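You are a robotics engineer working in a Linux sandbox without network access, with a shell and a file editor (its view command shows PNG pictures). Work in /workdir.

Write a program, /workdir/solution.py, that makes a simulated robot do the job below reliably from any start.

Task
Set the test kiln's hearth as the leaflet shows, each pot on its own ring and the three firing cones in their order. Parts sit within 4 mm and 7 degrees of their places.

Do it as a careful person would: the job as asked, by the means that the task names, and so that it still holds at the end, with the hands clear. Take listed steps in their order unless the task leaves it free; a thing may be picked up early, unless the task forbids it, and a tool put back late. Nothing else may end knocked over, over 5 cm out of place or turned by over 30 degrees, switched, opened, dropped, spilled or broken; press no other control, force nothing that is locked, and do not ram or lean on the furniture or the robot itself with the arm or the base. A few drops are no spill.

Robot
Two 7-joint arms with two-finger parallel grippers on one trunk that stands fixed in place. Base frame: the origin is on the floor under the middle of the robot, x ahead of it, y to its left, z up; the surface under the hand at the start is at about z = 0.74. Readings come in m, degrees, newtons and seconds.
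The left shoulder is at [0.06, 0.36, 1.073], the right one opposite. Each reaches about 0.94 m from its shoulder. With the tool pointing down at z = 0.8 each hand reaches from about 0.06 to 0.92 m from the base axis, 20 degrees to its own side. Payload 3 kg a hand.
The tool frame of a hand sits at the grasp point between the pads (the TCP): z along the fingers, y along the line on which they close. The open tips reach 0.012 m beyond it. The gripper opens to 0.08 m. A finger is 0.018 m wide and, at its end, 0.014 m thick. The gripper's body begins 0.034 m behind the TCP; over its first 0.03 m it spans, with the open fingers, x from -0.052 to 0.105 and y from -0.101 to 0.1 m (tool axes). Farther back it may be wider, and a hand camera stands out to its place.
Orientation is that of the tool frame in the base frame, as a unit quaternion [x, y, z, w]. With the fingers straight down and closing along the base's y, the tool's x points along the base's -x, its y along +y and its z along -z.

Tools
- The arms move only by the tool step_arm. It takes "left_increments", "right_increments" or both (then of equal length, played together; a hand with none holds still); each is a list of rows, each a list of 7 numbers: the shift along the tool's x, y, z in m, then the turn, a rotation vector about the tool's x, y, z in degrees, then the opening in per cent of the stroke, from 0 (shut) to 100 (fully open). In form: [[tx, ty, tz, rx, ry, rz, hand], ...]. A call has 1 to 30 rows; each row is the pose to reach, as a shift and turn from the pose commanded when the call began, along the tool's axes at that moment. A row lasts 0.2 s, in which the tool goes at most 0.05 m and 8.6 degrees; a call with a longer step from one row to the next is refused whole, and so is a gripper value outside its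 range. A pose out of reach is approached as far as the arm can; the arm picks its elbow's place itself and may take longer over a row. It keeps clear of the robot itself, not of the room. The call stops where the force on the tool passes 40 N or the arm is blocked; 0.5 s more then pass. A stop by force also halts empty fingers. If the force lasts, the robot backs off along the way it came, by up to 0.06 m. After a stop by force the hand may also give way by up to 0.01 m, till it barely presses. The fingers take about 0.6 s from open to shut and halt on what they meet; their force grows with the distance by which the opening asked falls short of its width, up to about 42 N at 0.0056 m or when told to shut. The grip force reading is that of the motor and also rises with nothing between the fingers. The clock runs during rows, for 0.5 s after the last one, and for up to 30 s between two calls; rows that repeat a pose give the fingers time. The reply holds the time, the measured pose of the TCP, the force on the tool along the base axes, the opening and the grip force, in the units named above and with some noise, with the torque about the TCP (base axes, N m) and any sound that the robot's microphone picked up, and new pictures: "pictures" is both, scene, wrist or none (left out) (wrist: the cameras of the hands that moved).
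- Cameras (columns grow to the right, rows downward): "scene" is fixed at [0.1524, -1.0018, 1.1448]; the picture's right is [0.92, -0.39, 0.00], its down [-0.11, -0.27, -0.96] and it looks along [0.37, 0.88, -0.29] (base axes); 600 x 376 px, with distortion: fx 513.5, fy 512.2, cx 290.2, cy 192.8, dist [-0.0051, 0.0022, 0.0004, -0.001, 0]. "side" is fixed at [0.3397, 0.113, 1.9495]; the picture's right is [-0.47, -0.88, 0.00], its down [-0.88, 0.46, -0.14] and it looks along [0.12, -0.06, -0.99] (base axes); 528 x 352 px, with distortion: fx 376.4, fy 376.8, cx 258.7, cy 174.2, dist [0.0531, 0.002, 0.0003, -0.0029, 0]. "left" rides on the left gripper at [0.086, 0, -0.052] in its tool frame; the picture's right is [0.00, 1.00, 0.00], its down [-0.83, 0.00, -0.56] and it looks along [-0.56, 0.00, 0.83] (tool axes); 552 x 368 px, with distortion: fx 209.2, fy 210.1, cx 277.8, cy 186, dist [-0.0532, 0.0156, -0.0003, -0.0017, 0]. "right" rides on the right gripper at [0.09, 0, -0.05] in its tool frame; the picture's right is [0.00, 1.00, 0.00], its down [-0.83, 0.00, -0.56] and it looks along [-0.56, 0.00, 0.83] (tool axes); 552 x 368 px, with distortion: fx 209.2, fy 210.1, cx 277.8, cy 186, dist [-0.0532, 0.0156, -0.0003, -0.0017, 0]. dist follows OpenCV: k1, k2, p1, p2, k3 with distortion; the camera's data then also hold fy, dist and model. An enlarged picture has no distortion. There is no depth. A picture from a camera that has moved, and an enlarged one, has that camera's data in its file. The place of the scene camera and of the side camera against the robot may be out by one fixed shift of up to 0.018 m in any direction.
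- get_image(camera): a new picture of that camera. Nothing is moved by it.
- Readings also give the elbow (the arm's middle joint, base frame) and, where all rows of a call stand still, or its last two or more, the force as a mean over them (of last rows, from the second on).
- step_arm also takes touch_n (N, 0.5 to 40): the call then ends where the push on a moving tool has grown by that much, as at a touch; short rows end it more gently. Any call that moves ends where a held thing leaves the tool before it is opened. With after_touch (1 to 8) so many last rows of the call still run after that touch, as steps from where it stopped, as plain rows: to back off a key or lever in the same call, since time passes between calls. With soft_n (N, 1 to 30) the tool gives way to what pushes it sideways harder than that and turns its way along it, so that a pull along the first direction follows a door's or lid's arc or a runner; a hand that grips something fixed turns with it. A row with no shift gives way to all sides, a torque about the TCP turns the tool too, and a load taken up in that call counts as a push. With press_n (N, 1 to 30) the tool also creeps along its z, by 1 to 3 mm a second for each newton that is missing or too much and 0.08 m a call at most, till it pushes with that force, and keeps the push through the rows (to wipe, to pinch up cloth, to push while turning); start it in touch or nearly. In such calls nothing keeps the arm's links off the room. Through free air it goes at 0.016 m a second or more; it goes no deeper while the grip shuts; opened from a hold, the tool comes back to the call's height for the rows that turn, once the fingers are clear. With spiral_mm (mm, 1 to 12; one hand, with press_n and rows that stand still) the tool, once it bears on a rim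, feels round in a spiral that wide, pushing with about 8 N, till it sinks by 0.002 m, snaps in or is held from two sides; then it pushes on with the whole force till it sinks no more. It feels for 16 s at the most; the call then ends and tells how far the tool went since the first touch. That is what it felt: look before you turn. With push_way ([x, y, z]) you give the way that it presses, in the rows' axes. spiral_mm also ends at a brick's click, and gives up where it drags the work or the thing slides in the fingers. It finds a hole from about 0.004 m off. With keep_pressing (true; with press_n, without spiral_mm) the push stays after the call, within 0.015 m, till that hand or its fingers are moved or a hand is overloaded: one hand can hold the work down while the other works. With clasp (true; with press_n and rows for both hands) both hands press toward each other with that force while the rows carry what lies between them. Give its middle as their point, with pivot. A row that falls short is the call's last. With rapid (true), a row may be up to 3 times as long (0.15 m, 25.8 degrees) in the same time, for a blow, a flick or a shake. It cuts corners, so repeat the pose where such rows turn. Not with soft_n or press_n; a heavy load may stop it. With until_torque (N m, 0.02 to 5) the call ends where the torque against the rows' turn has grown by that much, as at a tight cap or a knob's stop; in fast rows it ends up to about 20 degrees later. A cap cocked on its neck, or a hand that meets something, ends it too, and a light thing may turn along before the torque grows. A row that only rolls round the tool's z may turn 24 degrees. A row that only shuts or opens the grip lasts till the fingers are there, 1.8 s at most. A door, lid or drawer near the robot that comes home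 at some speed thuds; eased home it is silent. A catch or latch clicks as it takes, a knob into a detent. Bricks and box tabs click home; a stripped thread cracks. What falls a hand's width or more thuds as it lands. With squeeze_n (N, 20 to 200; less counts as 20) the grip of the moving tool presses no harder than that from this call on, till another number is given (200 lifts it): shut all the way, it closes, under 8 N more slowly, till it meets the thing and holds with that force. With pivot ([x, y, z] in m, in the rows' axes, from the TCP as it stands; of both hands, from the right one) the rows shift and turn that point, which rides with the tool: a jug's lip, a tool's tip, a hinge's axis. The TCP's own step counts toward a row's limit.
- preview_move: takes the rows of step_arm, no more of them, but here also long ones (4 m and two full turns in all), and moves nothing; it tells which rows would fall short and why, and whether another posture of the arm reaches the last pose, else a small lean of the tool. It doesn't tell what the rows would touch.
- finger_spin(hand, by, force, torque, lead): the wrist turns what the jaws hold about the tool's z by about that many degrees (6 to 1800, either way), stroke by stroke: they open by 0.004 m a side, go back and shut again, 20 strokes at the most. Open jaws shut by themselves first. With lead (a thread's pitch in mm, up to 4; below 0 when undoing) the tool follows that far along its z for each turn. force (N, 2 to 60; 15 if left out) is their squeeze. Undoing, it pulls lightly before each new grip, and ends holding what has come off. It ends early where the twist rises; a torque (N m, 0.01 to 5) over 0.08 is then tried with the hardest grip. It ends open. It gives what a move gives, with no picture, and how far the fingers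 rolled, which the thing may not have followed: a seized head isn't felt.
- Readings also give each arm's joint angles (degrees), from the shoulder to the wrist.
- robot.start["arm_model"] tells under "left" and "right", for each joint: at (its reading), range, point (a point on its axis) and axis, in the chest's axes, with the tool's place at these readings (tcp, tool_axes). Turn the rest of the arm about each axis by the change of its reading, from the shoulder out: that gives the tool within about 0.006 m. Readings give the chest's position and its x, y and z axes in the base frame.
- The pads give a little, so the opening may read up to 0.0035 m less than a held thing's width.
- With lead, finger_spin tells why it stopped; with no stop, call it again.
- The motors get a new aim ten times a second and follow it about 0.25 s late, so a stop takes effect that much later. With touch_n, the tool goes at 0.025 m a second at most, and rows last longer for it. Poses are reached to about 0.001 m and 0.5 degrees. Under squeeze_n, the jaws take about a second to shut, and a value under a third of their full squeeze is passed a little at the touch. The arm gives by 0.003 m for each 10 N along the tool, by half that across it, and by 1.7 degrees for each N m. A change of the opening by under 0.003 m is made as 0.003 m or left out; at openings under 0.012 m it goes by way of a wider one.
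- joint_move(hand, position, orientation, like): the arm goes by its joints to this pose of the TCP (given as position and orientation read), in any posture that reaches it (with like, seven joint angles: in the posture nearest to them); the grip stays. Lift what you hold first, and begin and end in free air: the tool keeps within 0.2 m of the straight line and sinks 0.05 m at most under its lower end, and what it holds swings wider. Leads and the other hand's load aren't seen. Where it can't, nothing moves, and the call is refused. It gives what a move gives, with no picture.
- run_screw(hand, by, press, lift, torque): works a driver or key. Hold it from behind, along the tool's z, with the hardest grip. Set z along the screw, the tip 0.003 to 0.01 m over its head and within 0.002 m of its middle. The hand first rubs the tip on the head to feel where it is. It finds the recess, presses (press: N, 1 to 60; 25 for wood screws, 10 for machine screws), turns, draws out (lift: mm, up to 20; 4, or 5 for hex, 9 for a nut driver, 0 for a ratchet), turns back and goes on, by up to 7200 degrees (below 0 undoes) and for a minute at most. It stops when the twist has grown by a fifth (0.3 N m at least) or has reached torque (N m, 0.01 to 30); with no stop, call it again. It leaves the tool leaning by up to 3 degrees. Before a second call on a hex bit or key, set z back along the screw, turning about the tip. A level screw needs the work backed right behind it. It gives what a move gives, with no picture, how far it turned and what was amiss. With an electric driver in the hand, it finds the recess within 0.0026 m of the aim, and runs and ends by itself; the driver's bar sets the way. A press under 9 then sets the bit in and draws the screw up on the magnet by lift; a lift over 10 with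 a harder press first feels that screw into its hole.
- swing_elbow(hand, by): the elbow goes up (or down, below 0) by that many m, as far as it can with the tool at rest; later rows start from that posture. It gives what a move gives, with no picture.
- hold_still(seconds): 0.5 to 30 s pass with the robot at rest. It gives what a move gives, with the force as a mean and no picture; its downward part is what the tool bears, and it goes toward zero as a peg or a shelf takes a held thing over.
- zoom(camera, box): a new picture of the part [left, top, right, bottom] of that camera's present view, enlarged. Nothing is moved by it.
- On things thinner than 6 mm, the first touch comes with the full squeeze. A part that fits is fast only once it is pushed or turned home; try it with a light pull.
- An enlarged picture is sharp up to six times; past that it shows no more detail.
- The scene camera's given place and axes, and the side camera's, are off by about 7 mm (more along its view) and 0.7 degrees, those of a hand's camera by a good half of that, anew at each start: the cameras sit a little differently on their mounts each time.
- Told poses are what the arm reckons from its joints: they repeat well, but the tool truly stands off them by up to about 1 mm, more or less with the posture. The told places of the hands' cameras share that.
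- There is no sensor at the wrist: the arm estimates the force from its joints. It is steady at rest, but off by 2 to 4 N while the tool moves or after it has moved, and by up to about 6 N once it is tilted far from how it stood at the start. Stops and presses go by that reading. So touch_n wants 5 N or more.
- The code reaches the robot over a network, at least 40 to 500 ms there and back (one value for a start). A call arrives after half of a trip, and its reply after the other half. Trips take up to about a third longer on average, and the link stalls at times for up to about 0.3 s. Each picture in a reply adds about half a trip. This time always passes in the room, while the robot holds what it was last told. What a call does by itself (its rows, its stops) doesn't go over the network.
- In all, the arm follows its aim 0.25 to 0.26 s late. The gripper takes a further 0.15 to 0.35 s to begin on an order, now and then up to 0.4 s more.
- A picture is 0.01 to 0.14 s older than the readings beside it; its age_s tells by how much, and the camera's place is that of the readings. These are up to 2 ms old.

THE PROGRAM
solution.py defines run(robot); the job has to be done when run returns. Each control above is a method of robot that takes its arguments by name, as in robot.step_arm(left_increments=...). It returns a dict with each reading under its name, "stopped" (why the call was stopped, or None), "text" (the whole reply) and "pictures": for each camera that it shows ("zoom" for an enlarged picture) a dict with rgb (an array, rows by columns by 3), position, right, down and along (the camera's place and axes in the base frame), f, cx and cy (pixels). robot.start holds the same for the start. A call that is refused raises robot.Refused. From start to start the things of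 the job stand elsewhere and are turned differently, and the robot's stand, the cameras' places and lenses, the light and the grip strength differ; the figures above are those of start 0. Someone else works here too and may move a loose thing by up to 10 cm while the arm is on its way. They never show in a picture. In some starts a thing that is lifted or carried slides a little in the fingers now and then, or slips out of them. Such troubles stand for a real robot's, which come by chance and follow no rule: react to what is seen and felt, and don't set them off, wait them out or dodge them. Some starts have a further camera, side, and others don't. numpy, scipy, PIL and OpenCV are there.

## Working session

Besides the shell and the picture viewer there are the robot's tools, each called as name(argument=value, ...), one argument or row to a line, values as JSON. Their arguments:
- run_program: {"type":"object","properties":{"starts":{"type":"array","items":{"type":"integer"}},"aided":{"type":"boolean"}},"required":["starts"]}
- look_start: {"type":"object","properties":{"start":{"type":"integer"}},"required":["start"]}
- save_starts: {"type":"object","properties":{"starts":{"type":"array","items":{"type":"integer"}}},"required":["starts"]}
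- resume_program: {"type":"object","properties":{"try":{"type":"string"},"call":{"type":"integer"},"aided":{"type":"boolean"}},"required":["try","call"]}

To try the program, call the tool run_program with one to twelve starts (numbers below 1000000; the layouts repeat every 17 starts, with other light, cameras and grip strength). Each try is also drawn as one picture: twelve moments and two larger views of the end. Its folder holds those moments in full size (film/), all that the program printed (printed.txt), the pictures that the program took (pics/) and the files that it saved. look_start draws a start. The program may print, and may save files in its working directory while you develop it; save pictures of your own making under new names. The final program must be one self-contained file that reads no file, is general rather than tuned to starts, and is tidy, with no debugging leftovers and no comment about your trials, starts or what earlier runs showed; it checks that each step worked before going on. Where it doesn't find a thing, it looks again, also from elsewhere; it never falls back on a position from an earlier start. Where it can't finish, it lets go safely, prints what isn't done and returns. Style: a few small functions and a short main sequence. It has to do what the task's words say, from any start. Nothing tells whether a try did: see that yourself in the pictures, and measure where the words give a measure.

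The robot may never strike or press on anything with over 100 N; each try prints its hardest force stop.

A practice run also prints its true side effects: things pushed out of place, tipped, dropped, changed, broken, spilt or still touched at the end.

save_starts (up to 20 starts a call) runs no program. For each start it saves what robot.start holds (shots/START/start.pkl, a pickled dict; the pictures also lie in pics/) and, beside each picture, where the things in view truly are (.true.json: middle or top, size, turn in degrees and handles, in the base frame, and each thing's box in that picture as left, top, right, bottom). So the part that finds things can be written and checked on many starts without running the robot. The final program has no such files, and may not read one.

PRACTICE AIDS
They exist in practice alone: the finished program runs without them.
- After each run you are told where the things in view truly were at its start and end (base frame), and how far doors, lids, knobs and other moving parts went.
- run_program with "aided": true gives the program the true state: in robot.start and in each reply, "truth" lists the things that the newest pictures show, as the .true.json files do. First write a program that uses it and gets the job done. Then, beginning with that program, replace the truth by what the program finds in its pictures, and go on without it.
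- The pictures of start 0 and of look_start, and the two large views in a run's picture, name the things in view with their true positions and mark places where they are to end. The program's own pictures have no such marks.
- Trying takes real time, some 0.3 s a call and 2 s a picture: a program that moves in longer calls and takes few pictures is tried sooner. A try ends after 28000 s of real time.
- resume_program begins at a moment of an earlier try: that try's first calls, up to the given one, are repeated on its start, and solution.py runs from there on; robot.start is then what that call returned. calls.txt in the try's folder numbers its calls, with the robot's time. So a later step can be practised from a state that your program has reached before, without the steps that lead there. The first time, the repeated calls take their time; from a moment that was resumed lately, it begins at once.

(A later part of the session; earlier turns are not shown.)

run_program(
  starts=[106,108,113,200,201,202,203,204,205,206,207,208],
  aided=true,
)

```text
start 106: the program ran to its end; ended at 779 s after 467 calls; force stops 0; side effects: none; picture: runs/024_start106/film.png
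truly, at the start (base frame, m): tall kiln prop middle [0.755, 0.066, 0.793], turned -152.0 degrees; tall kiln prop middle [0.451, 0.187, 0.793], turned 166.0 degrees; tall kiln prop middle [0.498, 0.11, 0.793], turned 68.0 degrees; green bud bottle middle [0.623, -0.499, 0.778], turned 94.0 degrees; black bud bottle middle [0.538, -0.452, 0.778], turned -69.0 degrees; blue bud bottle middle [0.457, -0.442, 0.778], turned 171.0 degrees; three-ring kiln shelf middle [0.651, 0.301, 0.779], turned -95.0 degrees; short kiln prop middle [0.416, 0.323, 0.779], turned -119.0 degrees; short kiln prop middle [0.556, 0.134, 0.779], turned 176.0 degrees; short kiln prop middle [0.525, 0.338, 0.779], turned 70.0 degrees; white sake cup middle [0.486, -0.339, 0.763], turned -87.0 degrees; red sake cup middle [0.521, -0.196, 0.763], turned -69.0 degrees; yellow sake cup middle [0.398, -0.306, 0.763], turned -154.0 degrees; top kiln shelf middle [0.652, -0.249, 0.779], turned -92.0 degrees; brown salt jar middle [0.74, -0.516, 0.759], turned -118.0 degrees; salt jar lid middle [0.431, -0.228, 0.753], turned 99.0 degrees
truly, at the end (base frame, m): tall kiln prop middle [0.696, -0.078, 0.833], turned -153.0 degrees; tall kiln prop middle [0.575, 0.0, 0.834], turned 166.0 degrees; green bud bottle middle [0.592, 0.063, 0.818], turned 90.0 degrees; black bud bottle middle [0.682, 0.0, 0.818], turned 1.0 degrees; blue bud bottle middle [0.59, -0.063, 0.818], turned 90.0 degrees; three-ring kiln shelf middle [0.636, 0.001, 0.872], turned -90.0 degrees; short kiln prop middle [0.696, -0.08, 0.915], turned -169.0 degrees; short kiln prop middle [0.575, 0.0, 0.915], turned 40.0 degrees; white sake cup middle [0.593, 0.064, 0.899], turned -87.0 degrees; red sake cup middle [0.681, 0.0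, 0.899], turned -40.0 degrees; yellow sake cup middle [0.591, -0.063, 0.899], turned -64.0 degrees; top kiln shelf middle [0.635, 0.0, 0.94], turned -90.0 degrees; brown salt jar middle [0.614, 0.051, 0.963], turned -73.0 degrees; salt jar lid middle [0.614, 0.051, 0.988], turned 114.0 degrees; cone plaque middle [0.636, -0.04, 0.953], turned 90.0 degrees; pink firing cone middle [0.638, -0.014, 0.979], turned -91.0 degrees

start 108: the program ran to its end; ended at 764 s after 384 calls; force stops 0; side effects: none; picture: runs/024_start108/film.png
truly, at the start (base frame, m): tall kiln prop middle [0.614, 0.165, 0.793], turned -26.0 degrees; tall kiln prop middle [0.569, 0.102, 0.793], turned 98.0 degrees; tall kiln prop middle [0.767, 0.336, 0.793], turned -85.0 degrees; green bud bottle middle [0.893, -0.408, 0.778], turned -15.0 degrees; black bud bottle middle [0.823, -0.521, 0.778], turned -131.0 degrees; blue bud bottle middle [0.714, -0.28, 0.778], turned 125.0 degrees; three-ring kiln shelf middle [0.895, 0.228, 0.779], turned -90.0 degrees; short kiln prop middle [0.552, 0.188, 0.779], turned 45.0 degrees; short kiln prop middle [0.685, 0.192, 0.779], turned -8.0 degrees; short kiln prop middle [0.546, -0.024, 0.779], turned 55.0 degrees; white sake cup middle [0.72, -0.402, 0.763], turned -97.0 degrees; red sake cup middle [0.609, -0.175, 0.763], turned -95.0 degrees; yellow sake cup middle [0.596, -0.277, 0.763], turned -64.0 degrees; top kiln shelf middle [0.856, -0.251, 0.779], turned -95.0 degrees; brown salt jar middle [0.719, -0.492, 0.759], turned -156.0 degrees; salt jar lid middle [0.809, -0.399, 0.753], turned -171.0 degrees
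truly, at the end (base frame, m): tall kiln prop middle [0.845, 0.078, 0.834], turned -11.0 degrees; tall kiln prop middle [0.845, -0.077, 0.834], turned 98.0 degrees; tall kiln prop middle [0.725, 0.0, 0.833], turned -115.0 degrees; green bud bottle middle [0.741, 0.065, 0.818], turned -91.0 degrees; black bud bottle middle [0.83, 0.0, 0.818], turned -89.0 degrees; blue bud bottle middle [0.74, -0.063, 0.818], turned 0.0 degrees; three-ring kiln shelf middle [0.785, 0.0, 0.872], turned -90.0 degrees; short kiln prop middle [0.845, 0.078, 0.915], turned 60.0 degrees; short kiln prop middle [0.724, 0.001, 0.915], turned -22.0 degrees; short kiln prop middle [0.846, -0.078, 0.915], turned 71.0 degrees; white sake cup middle [0.741, 0.064, 0.899], turned -97.0 degrees; red sake cup middle [0.831, 0.001, 0.899], turned -126.0 degrees; yellow sake cup middle [0.74, -0.063, 0.899], turned 11.0 degrees; top kiln shelf middle [0.786, -0.001, 0.94], turned -90.0 degrees; brown salt jar middle [0.719, -0.492, 0.759], turned -156.0 degrees; salt jar lid middle [0.646, -0.36, 0.753], turned -108.0 degrees
the lid is not where it was
Stopped because no way was found to take the cone holder to its place. Not set: cone holder, jar, lid, pink cone, yellow cone, green cone

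start 113: the program ran to its end; ended at 1121 s after 555 calls; force stops 1, the hardest at 41 N; side effects: none; picture: runs/024_start113/film.png
truly, at the start (base frame, m): tall kiln prop middle [0.601, 0.0, 0.793], turned -125.0 degrees; tall kiln prop middle [0.531, 0.046, 0.793], turned 16.0 degrees; tall kiln prop middle [0.62, 0.4, 0.793], turned 70.0 degrees; green bud bottle middle [0.882, -0.464, 0.778], turned -96.0 degrees; black bud bottle middle [0.791, -0.544, 0.778], turned 25.0 degrees; blue bud bottle middle [0.89, -0.154, 0.778], turned 71.0 degrees; three-ring kiln shelf middle [0.781, 0.242, 0.779], turned -82.0 degrees; short kiln prop middle [0.578, 0.215, 0.779], turned -76.0 degrees; short kiln prop middle [0.538, 0.137, 0.779], turned -159.0 degrees; short kiln prop middle [0.569, 0.266, 0.779], turned 95.0 degrees; white sake cup middle [0.694, -0.601, 0.763], turned -13.0 degrees; red sake cup middle [0.558, -0.252, 0.763], turned 20.0 degrees; yellow sake cup middle [0.556, -0.355, 0.763], turned -123.0 degrees; top kiln shelf middle [0.704, -0.287, 0.779], turned -99.0 degrees; brown salt jar middle [0.857, -0.324, 0.759], turned 55.0 degrees; salt jar lid middle [0.64, -0.458, 0.753], turned 173.0 degrees
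truly, at the end (base frame, m): tall kiln prop middle [0.795, -0.127, 0.833], turned -171.0 degrees; tall kiln prop middle [0.796, 0.027, 0.833], turned 17.0 degrees; tall kiln prop middle [0.675, -0.05, 0.834], turned 40.0 degrees; green bud bottle middle [0.691, 0.015, 0.818], turned -93.0 degrees; black bud bottle middle [0.78, -0.049, 0.818], turned 90.0 degrees; blue bud bottle middle [0.691, -0.115, 0.818], turned 90.0 degrees; three-ring kiln shelf middle [0.736, -0.049, 0.872], turned -90.0 degrees; short kiln prop middle [0.795, 0.028, 0.915], turned -106.0 degrees; short kiln prop middle [0.795, -0.129, 0.915], turned 171.0 degrees; short kiln prop middle [0.675, -0.05, 0.915], turned 80.0 degrees; white sake cup middle [0.692, 0.015, 0.899], turned 99.0 degrees; red sake cup middle [0.781, -0.049, 0.899], turned 35.0 degrees; yellow sake cup middle [0.691, -0.114, 0.899], turned -23.0 degrees; top kiln shelf middle [0.736, -0.051, 0.94], turned -90.0 degrees; brown salt jar middle [0.714, 0.001, 0.963], turned 85.0 degrees; salt jar lid middle [0.714, 0.001, 0.988], turned 173.0 degrees
the white cup slipped from the fingers

start 200: the program ran to its end; ended at 477 s after 220 calls; force stops 0; side effects: none; picture: runs/024_start200/film.png
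truly, at the start (base frame, m): tall kiln prop middle [0.559, 0.064, 0.793], turned 30.0 degrees; tall kiln prop middle [0.478, 0.357, 0.793], turned 124.0 degrees; tall kiln prop middle [0.635, 0.177, 0.793], turned -89.0 degrees; green bud bottle middle [0.548, -0.403, 0.778], turned -41.0 degrees; black bud bottle middle [0.49, -0.278, 0.778], turned -115.0 degrees; blue bud bottle middle [0.868, -0.279, 0.778], turned -86.0 degrees; three-ring kiln shelf middle [0.776, 0.143, 0.779], turned -81.0 degrees; short kiln prop middle [0.499, 0.255, 0.779], turned -39.0 degrees; short kiln prop middle [0.64, 0.277, 0.779], turned -89.0 degrees; short kiln prop middle [0.518, 0.19, 0.779], turned -42.0 degrees; white sake cup middle [0.573, -0.291, 0.763], turned -166.0 degrees; red sake cup middle [0.473, -0.405, 0.763], turned 70.0 degrees; yellow sake cup middle [0.606, -0.568, 0.763], turned 164.0 degrees; top kiln shelf middle [0.707, -0.364, 0.779], turned -90.0 degrees; brown salt jar middle [0.719, -0.552, 0.759], turned 124.0 degrees; salt jar lid middle [0.497, -0.518, 0.753], turned -93.0 degrees
truly, at the end (base frame, m): tall kiln prop middle [0.745, -0.177, 0.833], turned 1.0 degrees; tall kiln prop middle [0.626, -0.099, 0.833], turned 79.0 degrees; tall kiln prop middle [0.745, -0.023, 0.833], turned -104.0 degrees; green bud bottle middle [0.528, -0.618, 0.759], turned 73.0 degrees; black bud bottle middle [0.731, -0.099, 0.818], turned 89.0 degrees; blue bud bottle middle [0.868, -0.279, 0.778], turned -86.0 degrees; three-ring kiln shelf middle [0.776, 0.143, 0.779], turned -81.0 degrees; short kiln prop middle [0.499, 0.255, 0.779], turned -39.0 degrees; short kiln prop middle [0.64, 0.277, 0.779], turned -89.0 degrees; short kiln prop middle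 [0.518, 0.19, 0.779], turned -42.0 degrees; white sake cup middle [0.574, -0.29, 0.763], turned -165.0 degrees; red sake cup middle [0.473, -0.405, 0.763], turned 70.0 degrees; yellow sake cup middle [0.606, -0.568, 0.763], turned 164.0 degrees; top kiln shelf middle [0.707, -0.364, 0.779], turned -90.0 degrees; brown salt jar middle [0.715, -0.619, 0.759], turned 87.0 degrees; salt jar lid middle [0.497, -0.518, 0.753], turned -93.0 degrees
the green bottle slipped from the fingers
Stopped because row 1 steps farther than a row can; nothing moved. Not set: green bottle, blue bottle, three-ring shelf, short prop, short prop, short prop, red cup, white cup, yellow cup, top shelf, cone holder, jar, lid, pink cone, yellow cone, green cone

start 201: the program ran to its end; ended at 826 s after 479 calls; force stops 0; side effects: none; picture: runs/024_start201/film.png
truly, at the start (base frame, m): tall kiln prop middle [0.719, 0.086, 0.793], turned -40.0 degrees; tall kiln prop middle [0.488, 0.393, 0.793], turned -41.0 degrees; tall kiln prop middle [0.6, 0.343, 0.793], turned -19.0 degrees; green bud bottle middle [0.616, -0.397, 0.778], turned 63.0 degrees; black bud bottle middle [0.559, -0.572, 0.778], turned 57.0 degrees; blue bud bottle middle [0.601, -0.259, 0.778], turned 79.0 degrees; three-ring kiln shelf middle [0.735, 0.227, 0.779], turned -83.0 degrees; short kiln prop middle [0.536, 0.298, 0.779], turned 143.0 degrees; short kiln prop middle [0.572, 0.163, 0.779], turned 54.0 degrees; short kiln prop middle [0.483, 0.006, 0.779], turned 21.0 degrees; white sake cup middle [0.668, -0.578, 0.763], turned 77.0 degrees; red sake cup middle [0.5, -0.235, 0.763], turned -168.0 degrees; yellow sake cup middle [0.535, -0.442, 0.763], turned -133.0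 degrees; top kiln shelf middle [0.742, -0.323, 0.779], turned -89.0 degrees; brown salt jar middle [0.647, -0.485, 0.759], turned 134.0 degrees; salt jar lid middle [0.796, -0.506, 0.753], turned -157.0 degrees
truly, at the end (base frame, m): tall kiln prop middle [0.746, -0.128, 0.833], turned -10.0 degrees; tall kiln prop middle [0.625, -0.051, 0.833], turned -71.0 degrees; tall kiln prop middle [0.746, 0.027, 0.833], turned -50.0 degrees; green bud bottle middle [0.641, 0.014, 0.818], turned 90.0 degrees; black bud bottle middle [0.732, -0.05, 0.818], turned 91.0 degrees; blue bud bottle middle [0.64, -0.113, 0.818], turned -1.0 degrees; three-ring kiln shelf middle [0.686, -0.05, 0.872], turned -90.0 degrees; short kiln prop middle [0.626, -0.051, 0.915], turned 114.0 degrees; short kiln prop middle [0.745, 0.028, 0.915], turned 39.0 degrees; short kiln prop middle [0.745, -0.128, 0.915], turned -10.0 degrees; white sake cup middle [0.642, 0.014, 0.899], turned 93.0 degrees; red sake cup middle [0.731, -0.049, 0.899], turned -93.0 degrees; yellow sake cup middle [0.64, -0.114, 0.899], turned -29.0 degrees; top kiln shelf middle [0.685, -0.051, 0.94], turned -90.0 degrees; brown salt jar middle [0.663, 0.0, 0.963], turned 179.0 degrees; salt jar lid middle [0.662, 0.001, 0.988], turned -82.0 degrees

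start 202: the program ran to its end; ended at 813 s after 484 calls; force stops 0; side effects: none; picture: runs/024_start202/film.png
truly, at the start (base frame, m): tall kiln prop middle [0.783, 0.11, 0.793], turned -9.0 degrees; tall kiln prop middle [0.804, 0.209, 0.793], turned 130.0 degrees; tall kiln prop middle [0.588, 0.418, 0.793], turned 172.0 degrees; green bud bottle middle [0.434, -0.202, 0.778], turned -164.0 degrees; black bud bottle middle [0.522, -0.414, 0.778], turned -65.0 degrees; blue bud bottle middle [0.521, -0.227, 0.778], turned -109.0 degrees; three-ring kiln shelf middle [0.669, 0.283, 0.779], turned -90.0 degrees; short kiln prop middle [0.498, 0.19, 0.779], turned -1.0 degrees; short kiln prop middle [0.437, 0.203, 0.779], turned 51.0 degrees; short kiln prop middle [0.473, 0.281, 0.779], turned -158.0 degrees; white sake cup middle [0.439, -0.47, 0.763], turned 2.0 degrees; red sake cup middle [0.426, -0.272, 0.763], turned -162.0 degrees; yellow sake cup middle [0.521, -0.157, 0.763], turned -175.0 degrees; top kiln shelf middle [0.712, -0.305, 0.779], turned -91.0 degrees; brown salt jar middle [0.674, -0.543, 0.759], turned 87.0 degrees; salt jar lid middle [0.513, -0.328, 0.753], turned -27.0 degrees
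truly, at the end (base frame, m): tall kiln prop middle [0.696, -0.079, 0.833], turned -99.0 degrees; tall kiln prop middle [0.696, 0.077, 0.833], turned 85.0 degrees; tall kiln prop middle [0.575, 0.0, 0.833], turned 141.0 degrees; green bud bottle middle [0.591, 0.064, 0.818], turned -180.0 degrees; black bud bottle middle [0.681, -0.001, 0.818], turned 0.0 degrees; blue bud bottle middle [0.59, -0.063, 0.818], turned -180.0 degrees; three-ring kiln shelf middle [0.635, 0.001, 0.872], turned -90.0 degrees; short kiln prop middle [0.695, -0.078, 0.915], turned -31.0 degrees; short kiln prop middle [0.695, 0.077, 0.915], turned 51.0 degrees; short kiln prop middle [0.575, 0.0, 0.915], turned -174.0 degrees; white sake cup middle [0.592, 0.064, 0.899], turned 17.0 degrees; red sake cup middle [0.681, 0.0, 0.899], turned -87.0 degrees; yellow sake cup middle [0.591, -0.063, 0.899], turned -100.0 degrees; top kiln shelf middle [0.635, -0.001, 0.94], turned -90.0 degrees; brown salt jar middle [0.614, 0.049, 0.963], turned 132.0 degrees; salt jar lid middle [0.614, 0.049, 0.988], turned 2.0 degrees
the yellow cup is not where it was

start 203: the program ran to its end; ended at 952 s after 485 calls; force stops 0; side effects: none; picture: runs/024_start203/film.png
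truly, at the start (base frame, m): tall kiln prop middle [0.494, 0.154, 0.793], turned 114.0 degrees; tall kiln prop middle [0.446, 0.22, 0.793], turned -104.0 degrees; tall kiln prop middle [0.505, 0.235, 0.793], turned 59.0 degrees; green bud bottle middle [0.561, -0.246, 0.778], turned -100.0 degrees; black bud bottle middle [0.693, -0.481, 0.778], turned 74.0 degrees; blue bud bottle middle [0.797, -0.081, 0.778], turned 143.0 degrees; three-ring kiln shelf middle [0.693, 0.196, 0.779], turned -71.0 degrees; short kiln prop middle [0.511, 0.291, 0.779], turned 151.0 degrees; short kiln prop middle [0.513, 0.096, 0.779], turned 120.0 degrees; short kiln prop middle [0.531, 0.366, 0.779], turned -9.0 degrees; white sake cup middle [0.467, -0.368, 0.763], turned -114.0 degrees; red sake cup middle [0.485, -0.266, 0.763], turned 125.0 degrees; yellow sake cup middle [0.446, -0.458, 0.763], turned 110.0 degrees; top kiln shelf middle [0.693, -0.312, 0.779], turned -92.0 degrees; brown salt jar middle [0.693, -0.598, 0.759], turned 167.0 degrees; salt jar lid middle [0.611, -0.521, 0.753], turned 131.0 degrees
truly, at the end (base frame, m): tall kiln prop middle [0.694, -0.127, 0.833], turned 84.0 degrees; tall kiln prop middle [0.694, 0.028, 0.833], turned -43.0 degrees; tall kiln prop middle [0.575, -0.049, 0.833], turned 29.0 degrees; green bud bottle middle [0.592, 0.015, 0.818], turned -90.0 degrees; black bud bottle middle [0.681, -0.049, 0.818], turned 91.0 degrees; blue bud bottle middle [0.592, -0.113, 0.818], turned 180.0 degrees; three-ring kiln shelf middle [0.635, -0.05, 0.872], turned -90.0 degrees; short kiln prop middle [0.695, 0.029, 0.915], turned 136.0 degrees; short kiln prop middle [0.695, -0.128, 0.915], turned 90.0 degrees; short kiln prop middle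 [0.575, -0.049, 0.915], turned -54.0 degrees; white sake cup middle [0.591, 0.014, 0.899], turned -114.0 degrees; red sake cup middle [0.68, -0.05, 0.899], turned 135.0 degrees; yellow sake cup middle [0.59, -0.113, 0.899], turned -145.0 degrees; top kiln shelf middle [0.636, -0.05, 0.94], turned -90.0 degrees; brown salt jar middle [0.613, 0.0, 0.963], turned -148.0 degrees; salt jar lid middle [0.614, 0.0, 0.988], turned 177.0 degrees
the red cup slipped from the fingers

start 204: the program ran to its end; ended at 1066 s after 547 calls; force stops 0; side effects: none; picture: runs/024_start204/film.png
truly, at the start (base frame, m): tall kiln prop middle [0.464, 0.43, 0.793], turned 45.0 degrees; tall kiln prop middle [0.464, 0.054, 0.793], turned -161.0 degrees; tall kiln prop middle [0.713, 0.093, 0.793], turned -66.0 degrees; green bud bottle middle [0.748, -0.073, 0.778], turned 137.0 degrees; black bud bottle middle [0.384, -0.342, 0.778], turned 93.0 degrees; blue bud bottle middle [0.475, -0.197, 0.778], turned 37.0 degrees; three-ring kiln shelf middle [0.577, 0.235, 0.779], turned -87.0 degrees; short kiln prop middle [0.799, 0.042, 0.779], turned -106.0 degrees; short kiln prop middle [0.442, 0.294, 0.779], turned 46.0 degrees; short kiln prop middle [0.41, 0.216, 0.779], turned -105.0 degrees; white sake cup middle [0.565, -0.507, 0.763], turned 172.0 degrees; red sake cup middle [0.457, -0.301, 0.763], turned 154.0 degrees; yellow sake cup middle [0.383, -0.22, 0.763], turned 3.0 degrees; top kiln shelf middle [0.62, -0.265, 0.779], turned -90.0 degrees; brown salt jar middle [0.484, -0.407, 0.759], turned 88.0 degrees; salt jar lid middle [0.651, -0.493, 0.753], turned 178.0 degrees
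truly, at the end (base frame, m): tall kiln prop middle [0.525, 0.0, 0.833], turned -15.0 degrees; tall kiln prop middle [0.645, -0.079, 0.833], turned -176.0 degrees; tall kiln prop middle [0.645, 0.078, 0.833], turned -81.0 degrees; green bud bottle middle [0.542, 0.063, 0.818], turned 0.0 degrees; black bud bottle middle [0.632, -0.001, 0.818], turned 91.0 degrees; blue bud bottle middle [0.54, -0.063, 0.818], turned 90.0 degrees; three-ring kiln shelf middle [0.585, 0.001, 0.872], turned -90.0 degrees; short kiln prop middle [0.644, -0.078, 0.915], turned -16.0 degrees; short kiln prop middle [0.524, 0.0, 0.915], turned 16.0 degrees; short kiln prop middle [0.645, 0.078, 0.915], turned -120.0 degrees; white sake cup middle [0.542, 0.064, 0.899], turned -172.0 degrees; red sake cup middle [0.632, -0.001, 0.899], turned -131.0 degrees; yellow sake cup middle [0.541, -0.065, 0.899], turned 71.0 degrees; top kiln shelf middle [0.586, 0.0, 0.94], turned -90.0 degrees; brown salt jar middle [0.563, 0.049, 0.963], turned 133.0 degrees; salt jar lid middle [0.564, 0.049, 0.988], turned -122.0 degrees
the yellow cup is not where it was
the jar is not where it was
the jar is not where it was
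the jar is not where it was

start 205: the program ran to its end; ended at 940 s after 447 calls; force stops 0; side effects: none; picture: runs/024_start205/film.png
truly, at the start (base frame, m): tall kiln prop middle [0.457, 0.108, 0.793], turned -40.0 degrees; tall kiln prop middle [0.38, 0.465, 0.793], turned 152.0 degrees; tall kiln prop middle [0.54, 0.239, 0.793], turned -58.0 degrees; green bud bottle middle [0.5, -0.213, 0.778], turned -69.0 degrees; black bud bottle middle [0.373, -0.152, 0.778], turned 109.0 degrees; blue bud bottle middle [0.75, -0.006, 0.778], turned 158.0 degrees; three-ring kiln shelf middle [0.672, 0.347, 0.779], turned -84.0 degrees; short kiln prop middle [0.455, 0.285, 0.779], turned 7.0 degrees; short kiln prop middle [0.568, 0.185, 0.779], turned -26.0 degrees; short kiln prop middle [0.4, 0.19, 0.779], turned -18.0 degrees; white sake cup middle [0.387, -0.327, 0.763], turned 47.0 degrees; red sake cup middle [0.447, -0.429, 0.763], turned -137.0 degrees; yellow sake cup middle [0.472, -0.133, 0.763], turned 68.0 degrees; top kiln shelf middle [0.632, -0.236, 0.779], turned -91.0 degrees; brown salt jar middle [0.619, -0.436, 0.759], turned -10.0 degrees; salt jar lid middle [0.688, -0.339, 0.753], turned 59.0 degrees
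truly, at the end (base frame, m): tall kiln prop middle [0.644, -0.028, 0.834], turned -55.0 degrees; tall kiln prop middle [0.525, 0.049, 0.833], turned 107.0 degrees; tall kiln prop middle [0.645, 0.128, 0.834], turned -58.0 degrees; green bud bottle middle [0.542, 0.114, 0.818], turned -90.0 degrees; black bud bottle middle [0.631, 0.049, 0.818], turned 179.0 degrees; blue bud bottle middle [0.541, -0.015, 0.818], turned -92.0 degrees; three-ring kiln shelf middle [0.585, 0.05, 0.872], turned -90.0 degrees; short kiln prop middle [0.525, 0.05, 0.915], turned -8.0 degrees; short kiln prop middle [0.646, -0.028, 0.915], turned -56.0 degrees; short kiln prop middle [0.645, 0.129, 0.915], turned -3.0 degrees; white sake cup middle [0.542, 0.114, 0.899], turned 47.0 degrees; red sake cup middle [0.631, 0.05, 0.899], turned -107.0 degrees; yellow sake cup middle [0.541, -0.014, 0.899], turned 144.0 degrees; top kiln shelf middle [0.585, 0.05, 0.94], turned -90.0 degrees; brown salt jar middle [0.467, -0.572, 0.762], turned -83.0 degrees; salt jar lid middle [0.688, -0.339, 0.753], turned 59.0 degrees
Stopped because no way was found to take the jar to its place. Not set: jar, lid, pink cone, yellow cone, green cone

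start 206: the program ran to its end; ended at 923 s after 528 calls; force stops 0; side effects: none; picture: runs/024_start206/film.png
truly, at the start (base frame, m): tall kiln prop middle [0.506, 0.323, 0.793], turned 1.0 degrees; tall kiln prop middle [0.758, 0.048, 0.793], turned -113.0 degrees; tall kiln prop middle [0.434, 0.315, 0.793], turned -46.0 degrees; green bud bottle middle [0.652, -0.525, 0.778], turned 154.0 degrees; black bud bottle middle [0.724, -0.524, 0.778], turned -176.0 degrees; blue bud bottle middle [0.837, -0.149, 0.778], turned 104.0 degrees; three-ring kiln shelf middle [0.711, 0.218, 0.779], turned -67.0 degrees; short kiln prop middle [0.536, 0.136, 0.779], turned 156.0 degrees; short kiln prop middle [0.506, 0.012, 0.779], turned 13.0 degrees; short kiln prop middle [0.608, 0.388, 0.779], turned 107.0 degrees; white sake cup middle [0.527, -0.374, 0.763], turned 35.0 degrees; red sake cup middle [0.518, -0.216, 0.763], turned -85.0 degrees; yellow sake cup middle [0.537, -0.293, 0.763], turned 24.0 degrees; top kiln shelf middle [0.67, -0.315, 0.779], turned -90.0 degrees; brown salt jar middle [0.561, -0.509, 0.759], turned 102.0 degrees; salt jar lid middle [0.739, -0.44, 0.753], turned 137.0 degrees
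truly, at the end (base frame, m): tall kiln prop middle [0.575, -0.051, 0.833], turned -44.0 degrees; tall kiln prop middle [0.695, -0.127, 0.834], turned -113.0 degrees; green bud bottle middle [0.591, 0.014, 0.818], turned -180.0 degrees; black bud bottle middle [0.68, -0.05, 0.818], turned -89.0 degrees; blue bud bottle middle [0.59, -0.114, 0.818], turned 180.0 degrees; three-ring kiln shelf middle [0.635, -0.05, 0.872], turned -90.0 degrees; short kiln prop middle [0.695, 0.027, 0.915], turned 156.0 degrees; short kiln prop middle [0.695, -0.127, 0.915], turned 58.0 degrees; short kiln prop middle [0.575, -0.05, 0.915], turned 1.0 degrees; white sake cup middle [0.592, 0.015, 0.899], turned 35.0 degrees; red sake cup middle [0.681, -0.049, 0.899], turned -115.0 degrees; yellow sake cup middle [0.59, -0.114, 0.899], turned 129.0 degrees; top kiln shelf middle [0.636, -0.05, 0.94], turned -90.0 degrees; brown salt jar middle [0.612, 0.0, 0.963], turned 148.0 degrees; salt jar lid middle [0.612, 0.0, 0.988], turned 107.0 degrees; cone plaque middle [0.635, -0.09, 0.953], turned 90.0 degrees

start 207: the program ran to its end; ended at 884 s after 513 calls; force stops 0; side effects: none; picture: runs/024_start207/film.png
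truly, at the start (base frame, m): tall kiln prop middle [0.514, 0.369, 0.793], turned 109.0 degrees; tall kiln prop middle [0.7, 0.269, 0.793], turned 132.0 degrees; tall kiln prop middle [0.633, 0.45, 0.793], turned -113.0 degrees; green bud bottle middle [0.594, -0.256, 0.778], turned -3.0 degrees; black bud bottle middle [0.77, -0.329, 0.778], turned 103.0 degrees; blue bud bottle middle [0.619, -0.096, 0.778], turned -74.0 degrees; three-ring kiln shelf middle [0.843, 0.318, 0.779], turned -96.0 degrees; short kiln prop middle [0.573, 0.383, 0.779], turned -172.0 degrees; short kiln prop middle [0.577, 0.445, 0.779], turned 29.0 degrees; short kiln prop middle [0.63, 0.53, 0.779], turned 11.0 degrees; white sake cup middle [0.52, -0.238, 0.763], turned 115.0 degrees; red sake cup middle [0.526, -0.123, 0.763], turned -88.0 degrees; yellow sake cup middle [0.598, -0.182, 0.763], turned 178.0 degrees; top kiln shelf middle [0.77, -0.164, 0.779], turned -90.0 degrees; brown salt jar middle [0.667, -0.325, 0.759], turned 103.0 degrees; salt jar lid middle [0.733, -0.443, 0.753], turned 64.0 degrees
truly, at the end (base frame, m): tall kiln prop middle [0.796, 0.179, 0.833], turned 90.0 degrees; tall kiln prop middle [0.796, 0.022, 0.833], turned 116.0 degrees; tall kiln prop middle [0.675, 0.101, 0.833], turned -158.0 degrees; green bud bottle middle [0.691, 0.164, 0.818], turned 1.0 degrees; black bud bottle middle [0.781, 0.1, 0.818], turned -180.0 degrees; blue bud bottle middle [0.691, 0.036, 0.818], turned 0.0 degrees; three-ring kiln shelf middle [0.736, 0.1, 0.872], turned -90.0 degrees; short kiln prop middle [0.796, 0.023, 0.915], turned 83.0 degrees; short kiln prop middle [0.796, 0.179, 0.915], turned -31.0 degrees; short kiln prop middle [0.675, 0.1, 0.915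], turned -34.0 degrees; white sake cup middle [0.692, 0.162, 0.899], turned 145.0 degrees; red sake cup middle [0.782, 0.1, 0.899], turned -58.0 degrees; yellow sake cup middle [0.69, 0.036, 0.899], turned -96.0 degrees; top kiln shelf middle [0.735, 0.1, 0.94], turned -90.0 degrees; brown salt jar middle [0.715, 0.151, 0.963], turned 104.0 degrees; salt jar lid middle [0.715, 0.151, 0.988], turned 79.0 degrees
the tall prop slipped from the fingers
the red cup is not where it was

start 208: the program ran to its end; ended at 971 s after 471 calls; force stops 0; side effects: none; picture: runs/024_start208/film.png
truly, at the start (base frame, m): tall kiln prop middle [0.755, 0.066, 0.793], turned -152.0 degrees; tall kiln prop middle [0.451, 0.187, 0.793], turned 166.0 degrees; tall kiln prop middle [0.498, 0.11, 0.793], turned 68.0 degrees; green bud bottle middle [0.623, -0.499, 0.778], turned 94.0 degrees; black bud bottle middle [0.538, -0.452, 0.778], turned -69.0 degrees; blue bud bottle middle [0.457, -0.442, 0.778], turned 171.0 degrees; three-ring kiln shelf middle [0.651, 0.301, 0.779], turned -95.0 degrees; short kiln prop middle [0.417, 0.323, 0.779], turned -119.0 degrees; short kiln prop middle [0.556, 0.134, 0.779], turned 176.0 degrees; short kiln prop middle [0.525, 0.338, 0.779], turned 70.0 degrees; white sake cup middle [0.486, -0.339, 0.763], turned -87.0 degrees; red sake cup middle [0.521, -0.196, 0.763], turned -69.0 degrees; yellow sake cup middle [0.398, -0.306, 0.763], turned -154.0 degrees; top kiln shelf middle [0.652, -0.249, 0.779], turned -92.0 degrees; brown salt jar middle [0.74, -0.516, 0.759], turned -118.0 degrees; salt jar lid middle [0.431, -0.228, 0.753], turned 99.0 degrees
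truly, at the end (base frame, m): tall kiln prop middle [0.695, -0.078, 0.833], turned -153.0 degrees; tall kiln prop middle [0.575, 0.0, 0.833], turned 166.0 degrees; tall kiln prop middle [0.695, 0.078, 0.834], turned 98.0 degrees; green bud bottle middle [0.591, 0.063, 0.818], turned 90.0 degrees; black bud bottle middle [0.681, 0.0, 0.818], turned 1.0 degrees; blue bud bottle middle [0.591, -0.064, 0.818], turned 90.0 degrees; three-ring kiln shelf middle [0.635, 0.001, 0.872], turned -90.0 degrees; short kiln prop middle [0.695, 0.078, 0.915], turned -150.0 degrees; short kiln prop middle [0.695, -0.079, 0.915], turned -169.0 degrees; short kiln prop middle [0.575, 0.0, 0.915], turned 40.0 degrees; white sake cup middle [0.591, 0.064, 0.899], turned -88.0 degrees; red sake cup middle [0.68, 0.0, 0.899], turned 36.0 degrees; yellow sake cup middle [0.591, -0.063, 0.899], turned -66.0 degrees; top kiln shelf middle [0.636, -0.001, 0.94], turned -90.0 degrees; brown salt jar middle [0.614, 0.049, 0.963], turned -73.0 degrees; salt jar lid middle [0.614, 0.049, 0.988], turned 114.0 degrees
```

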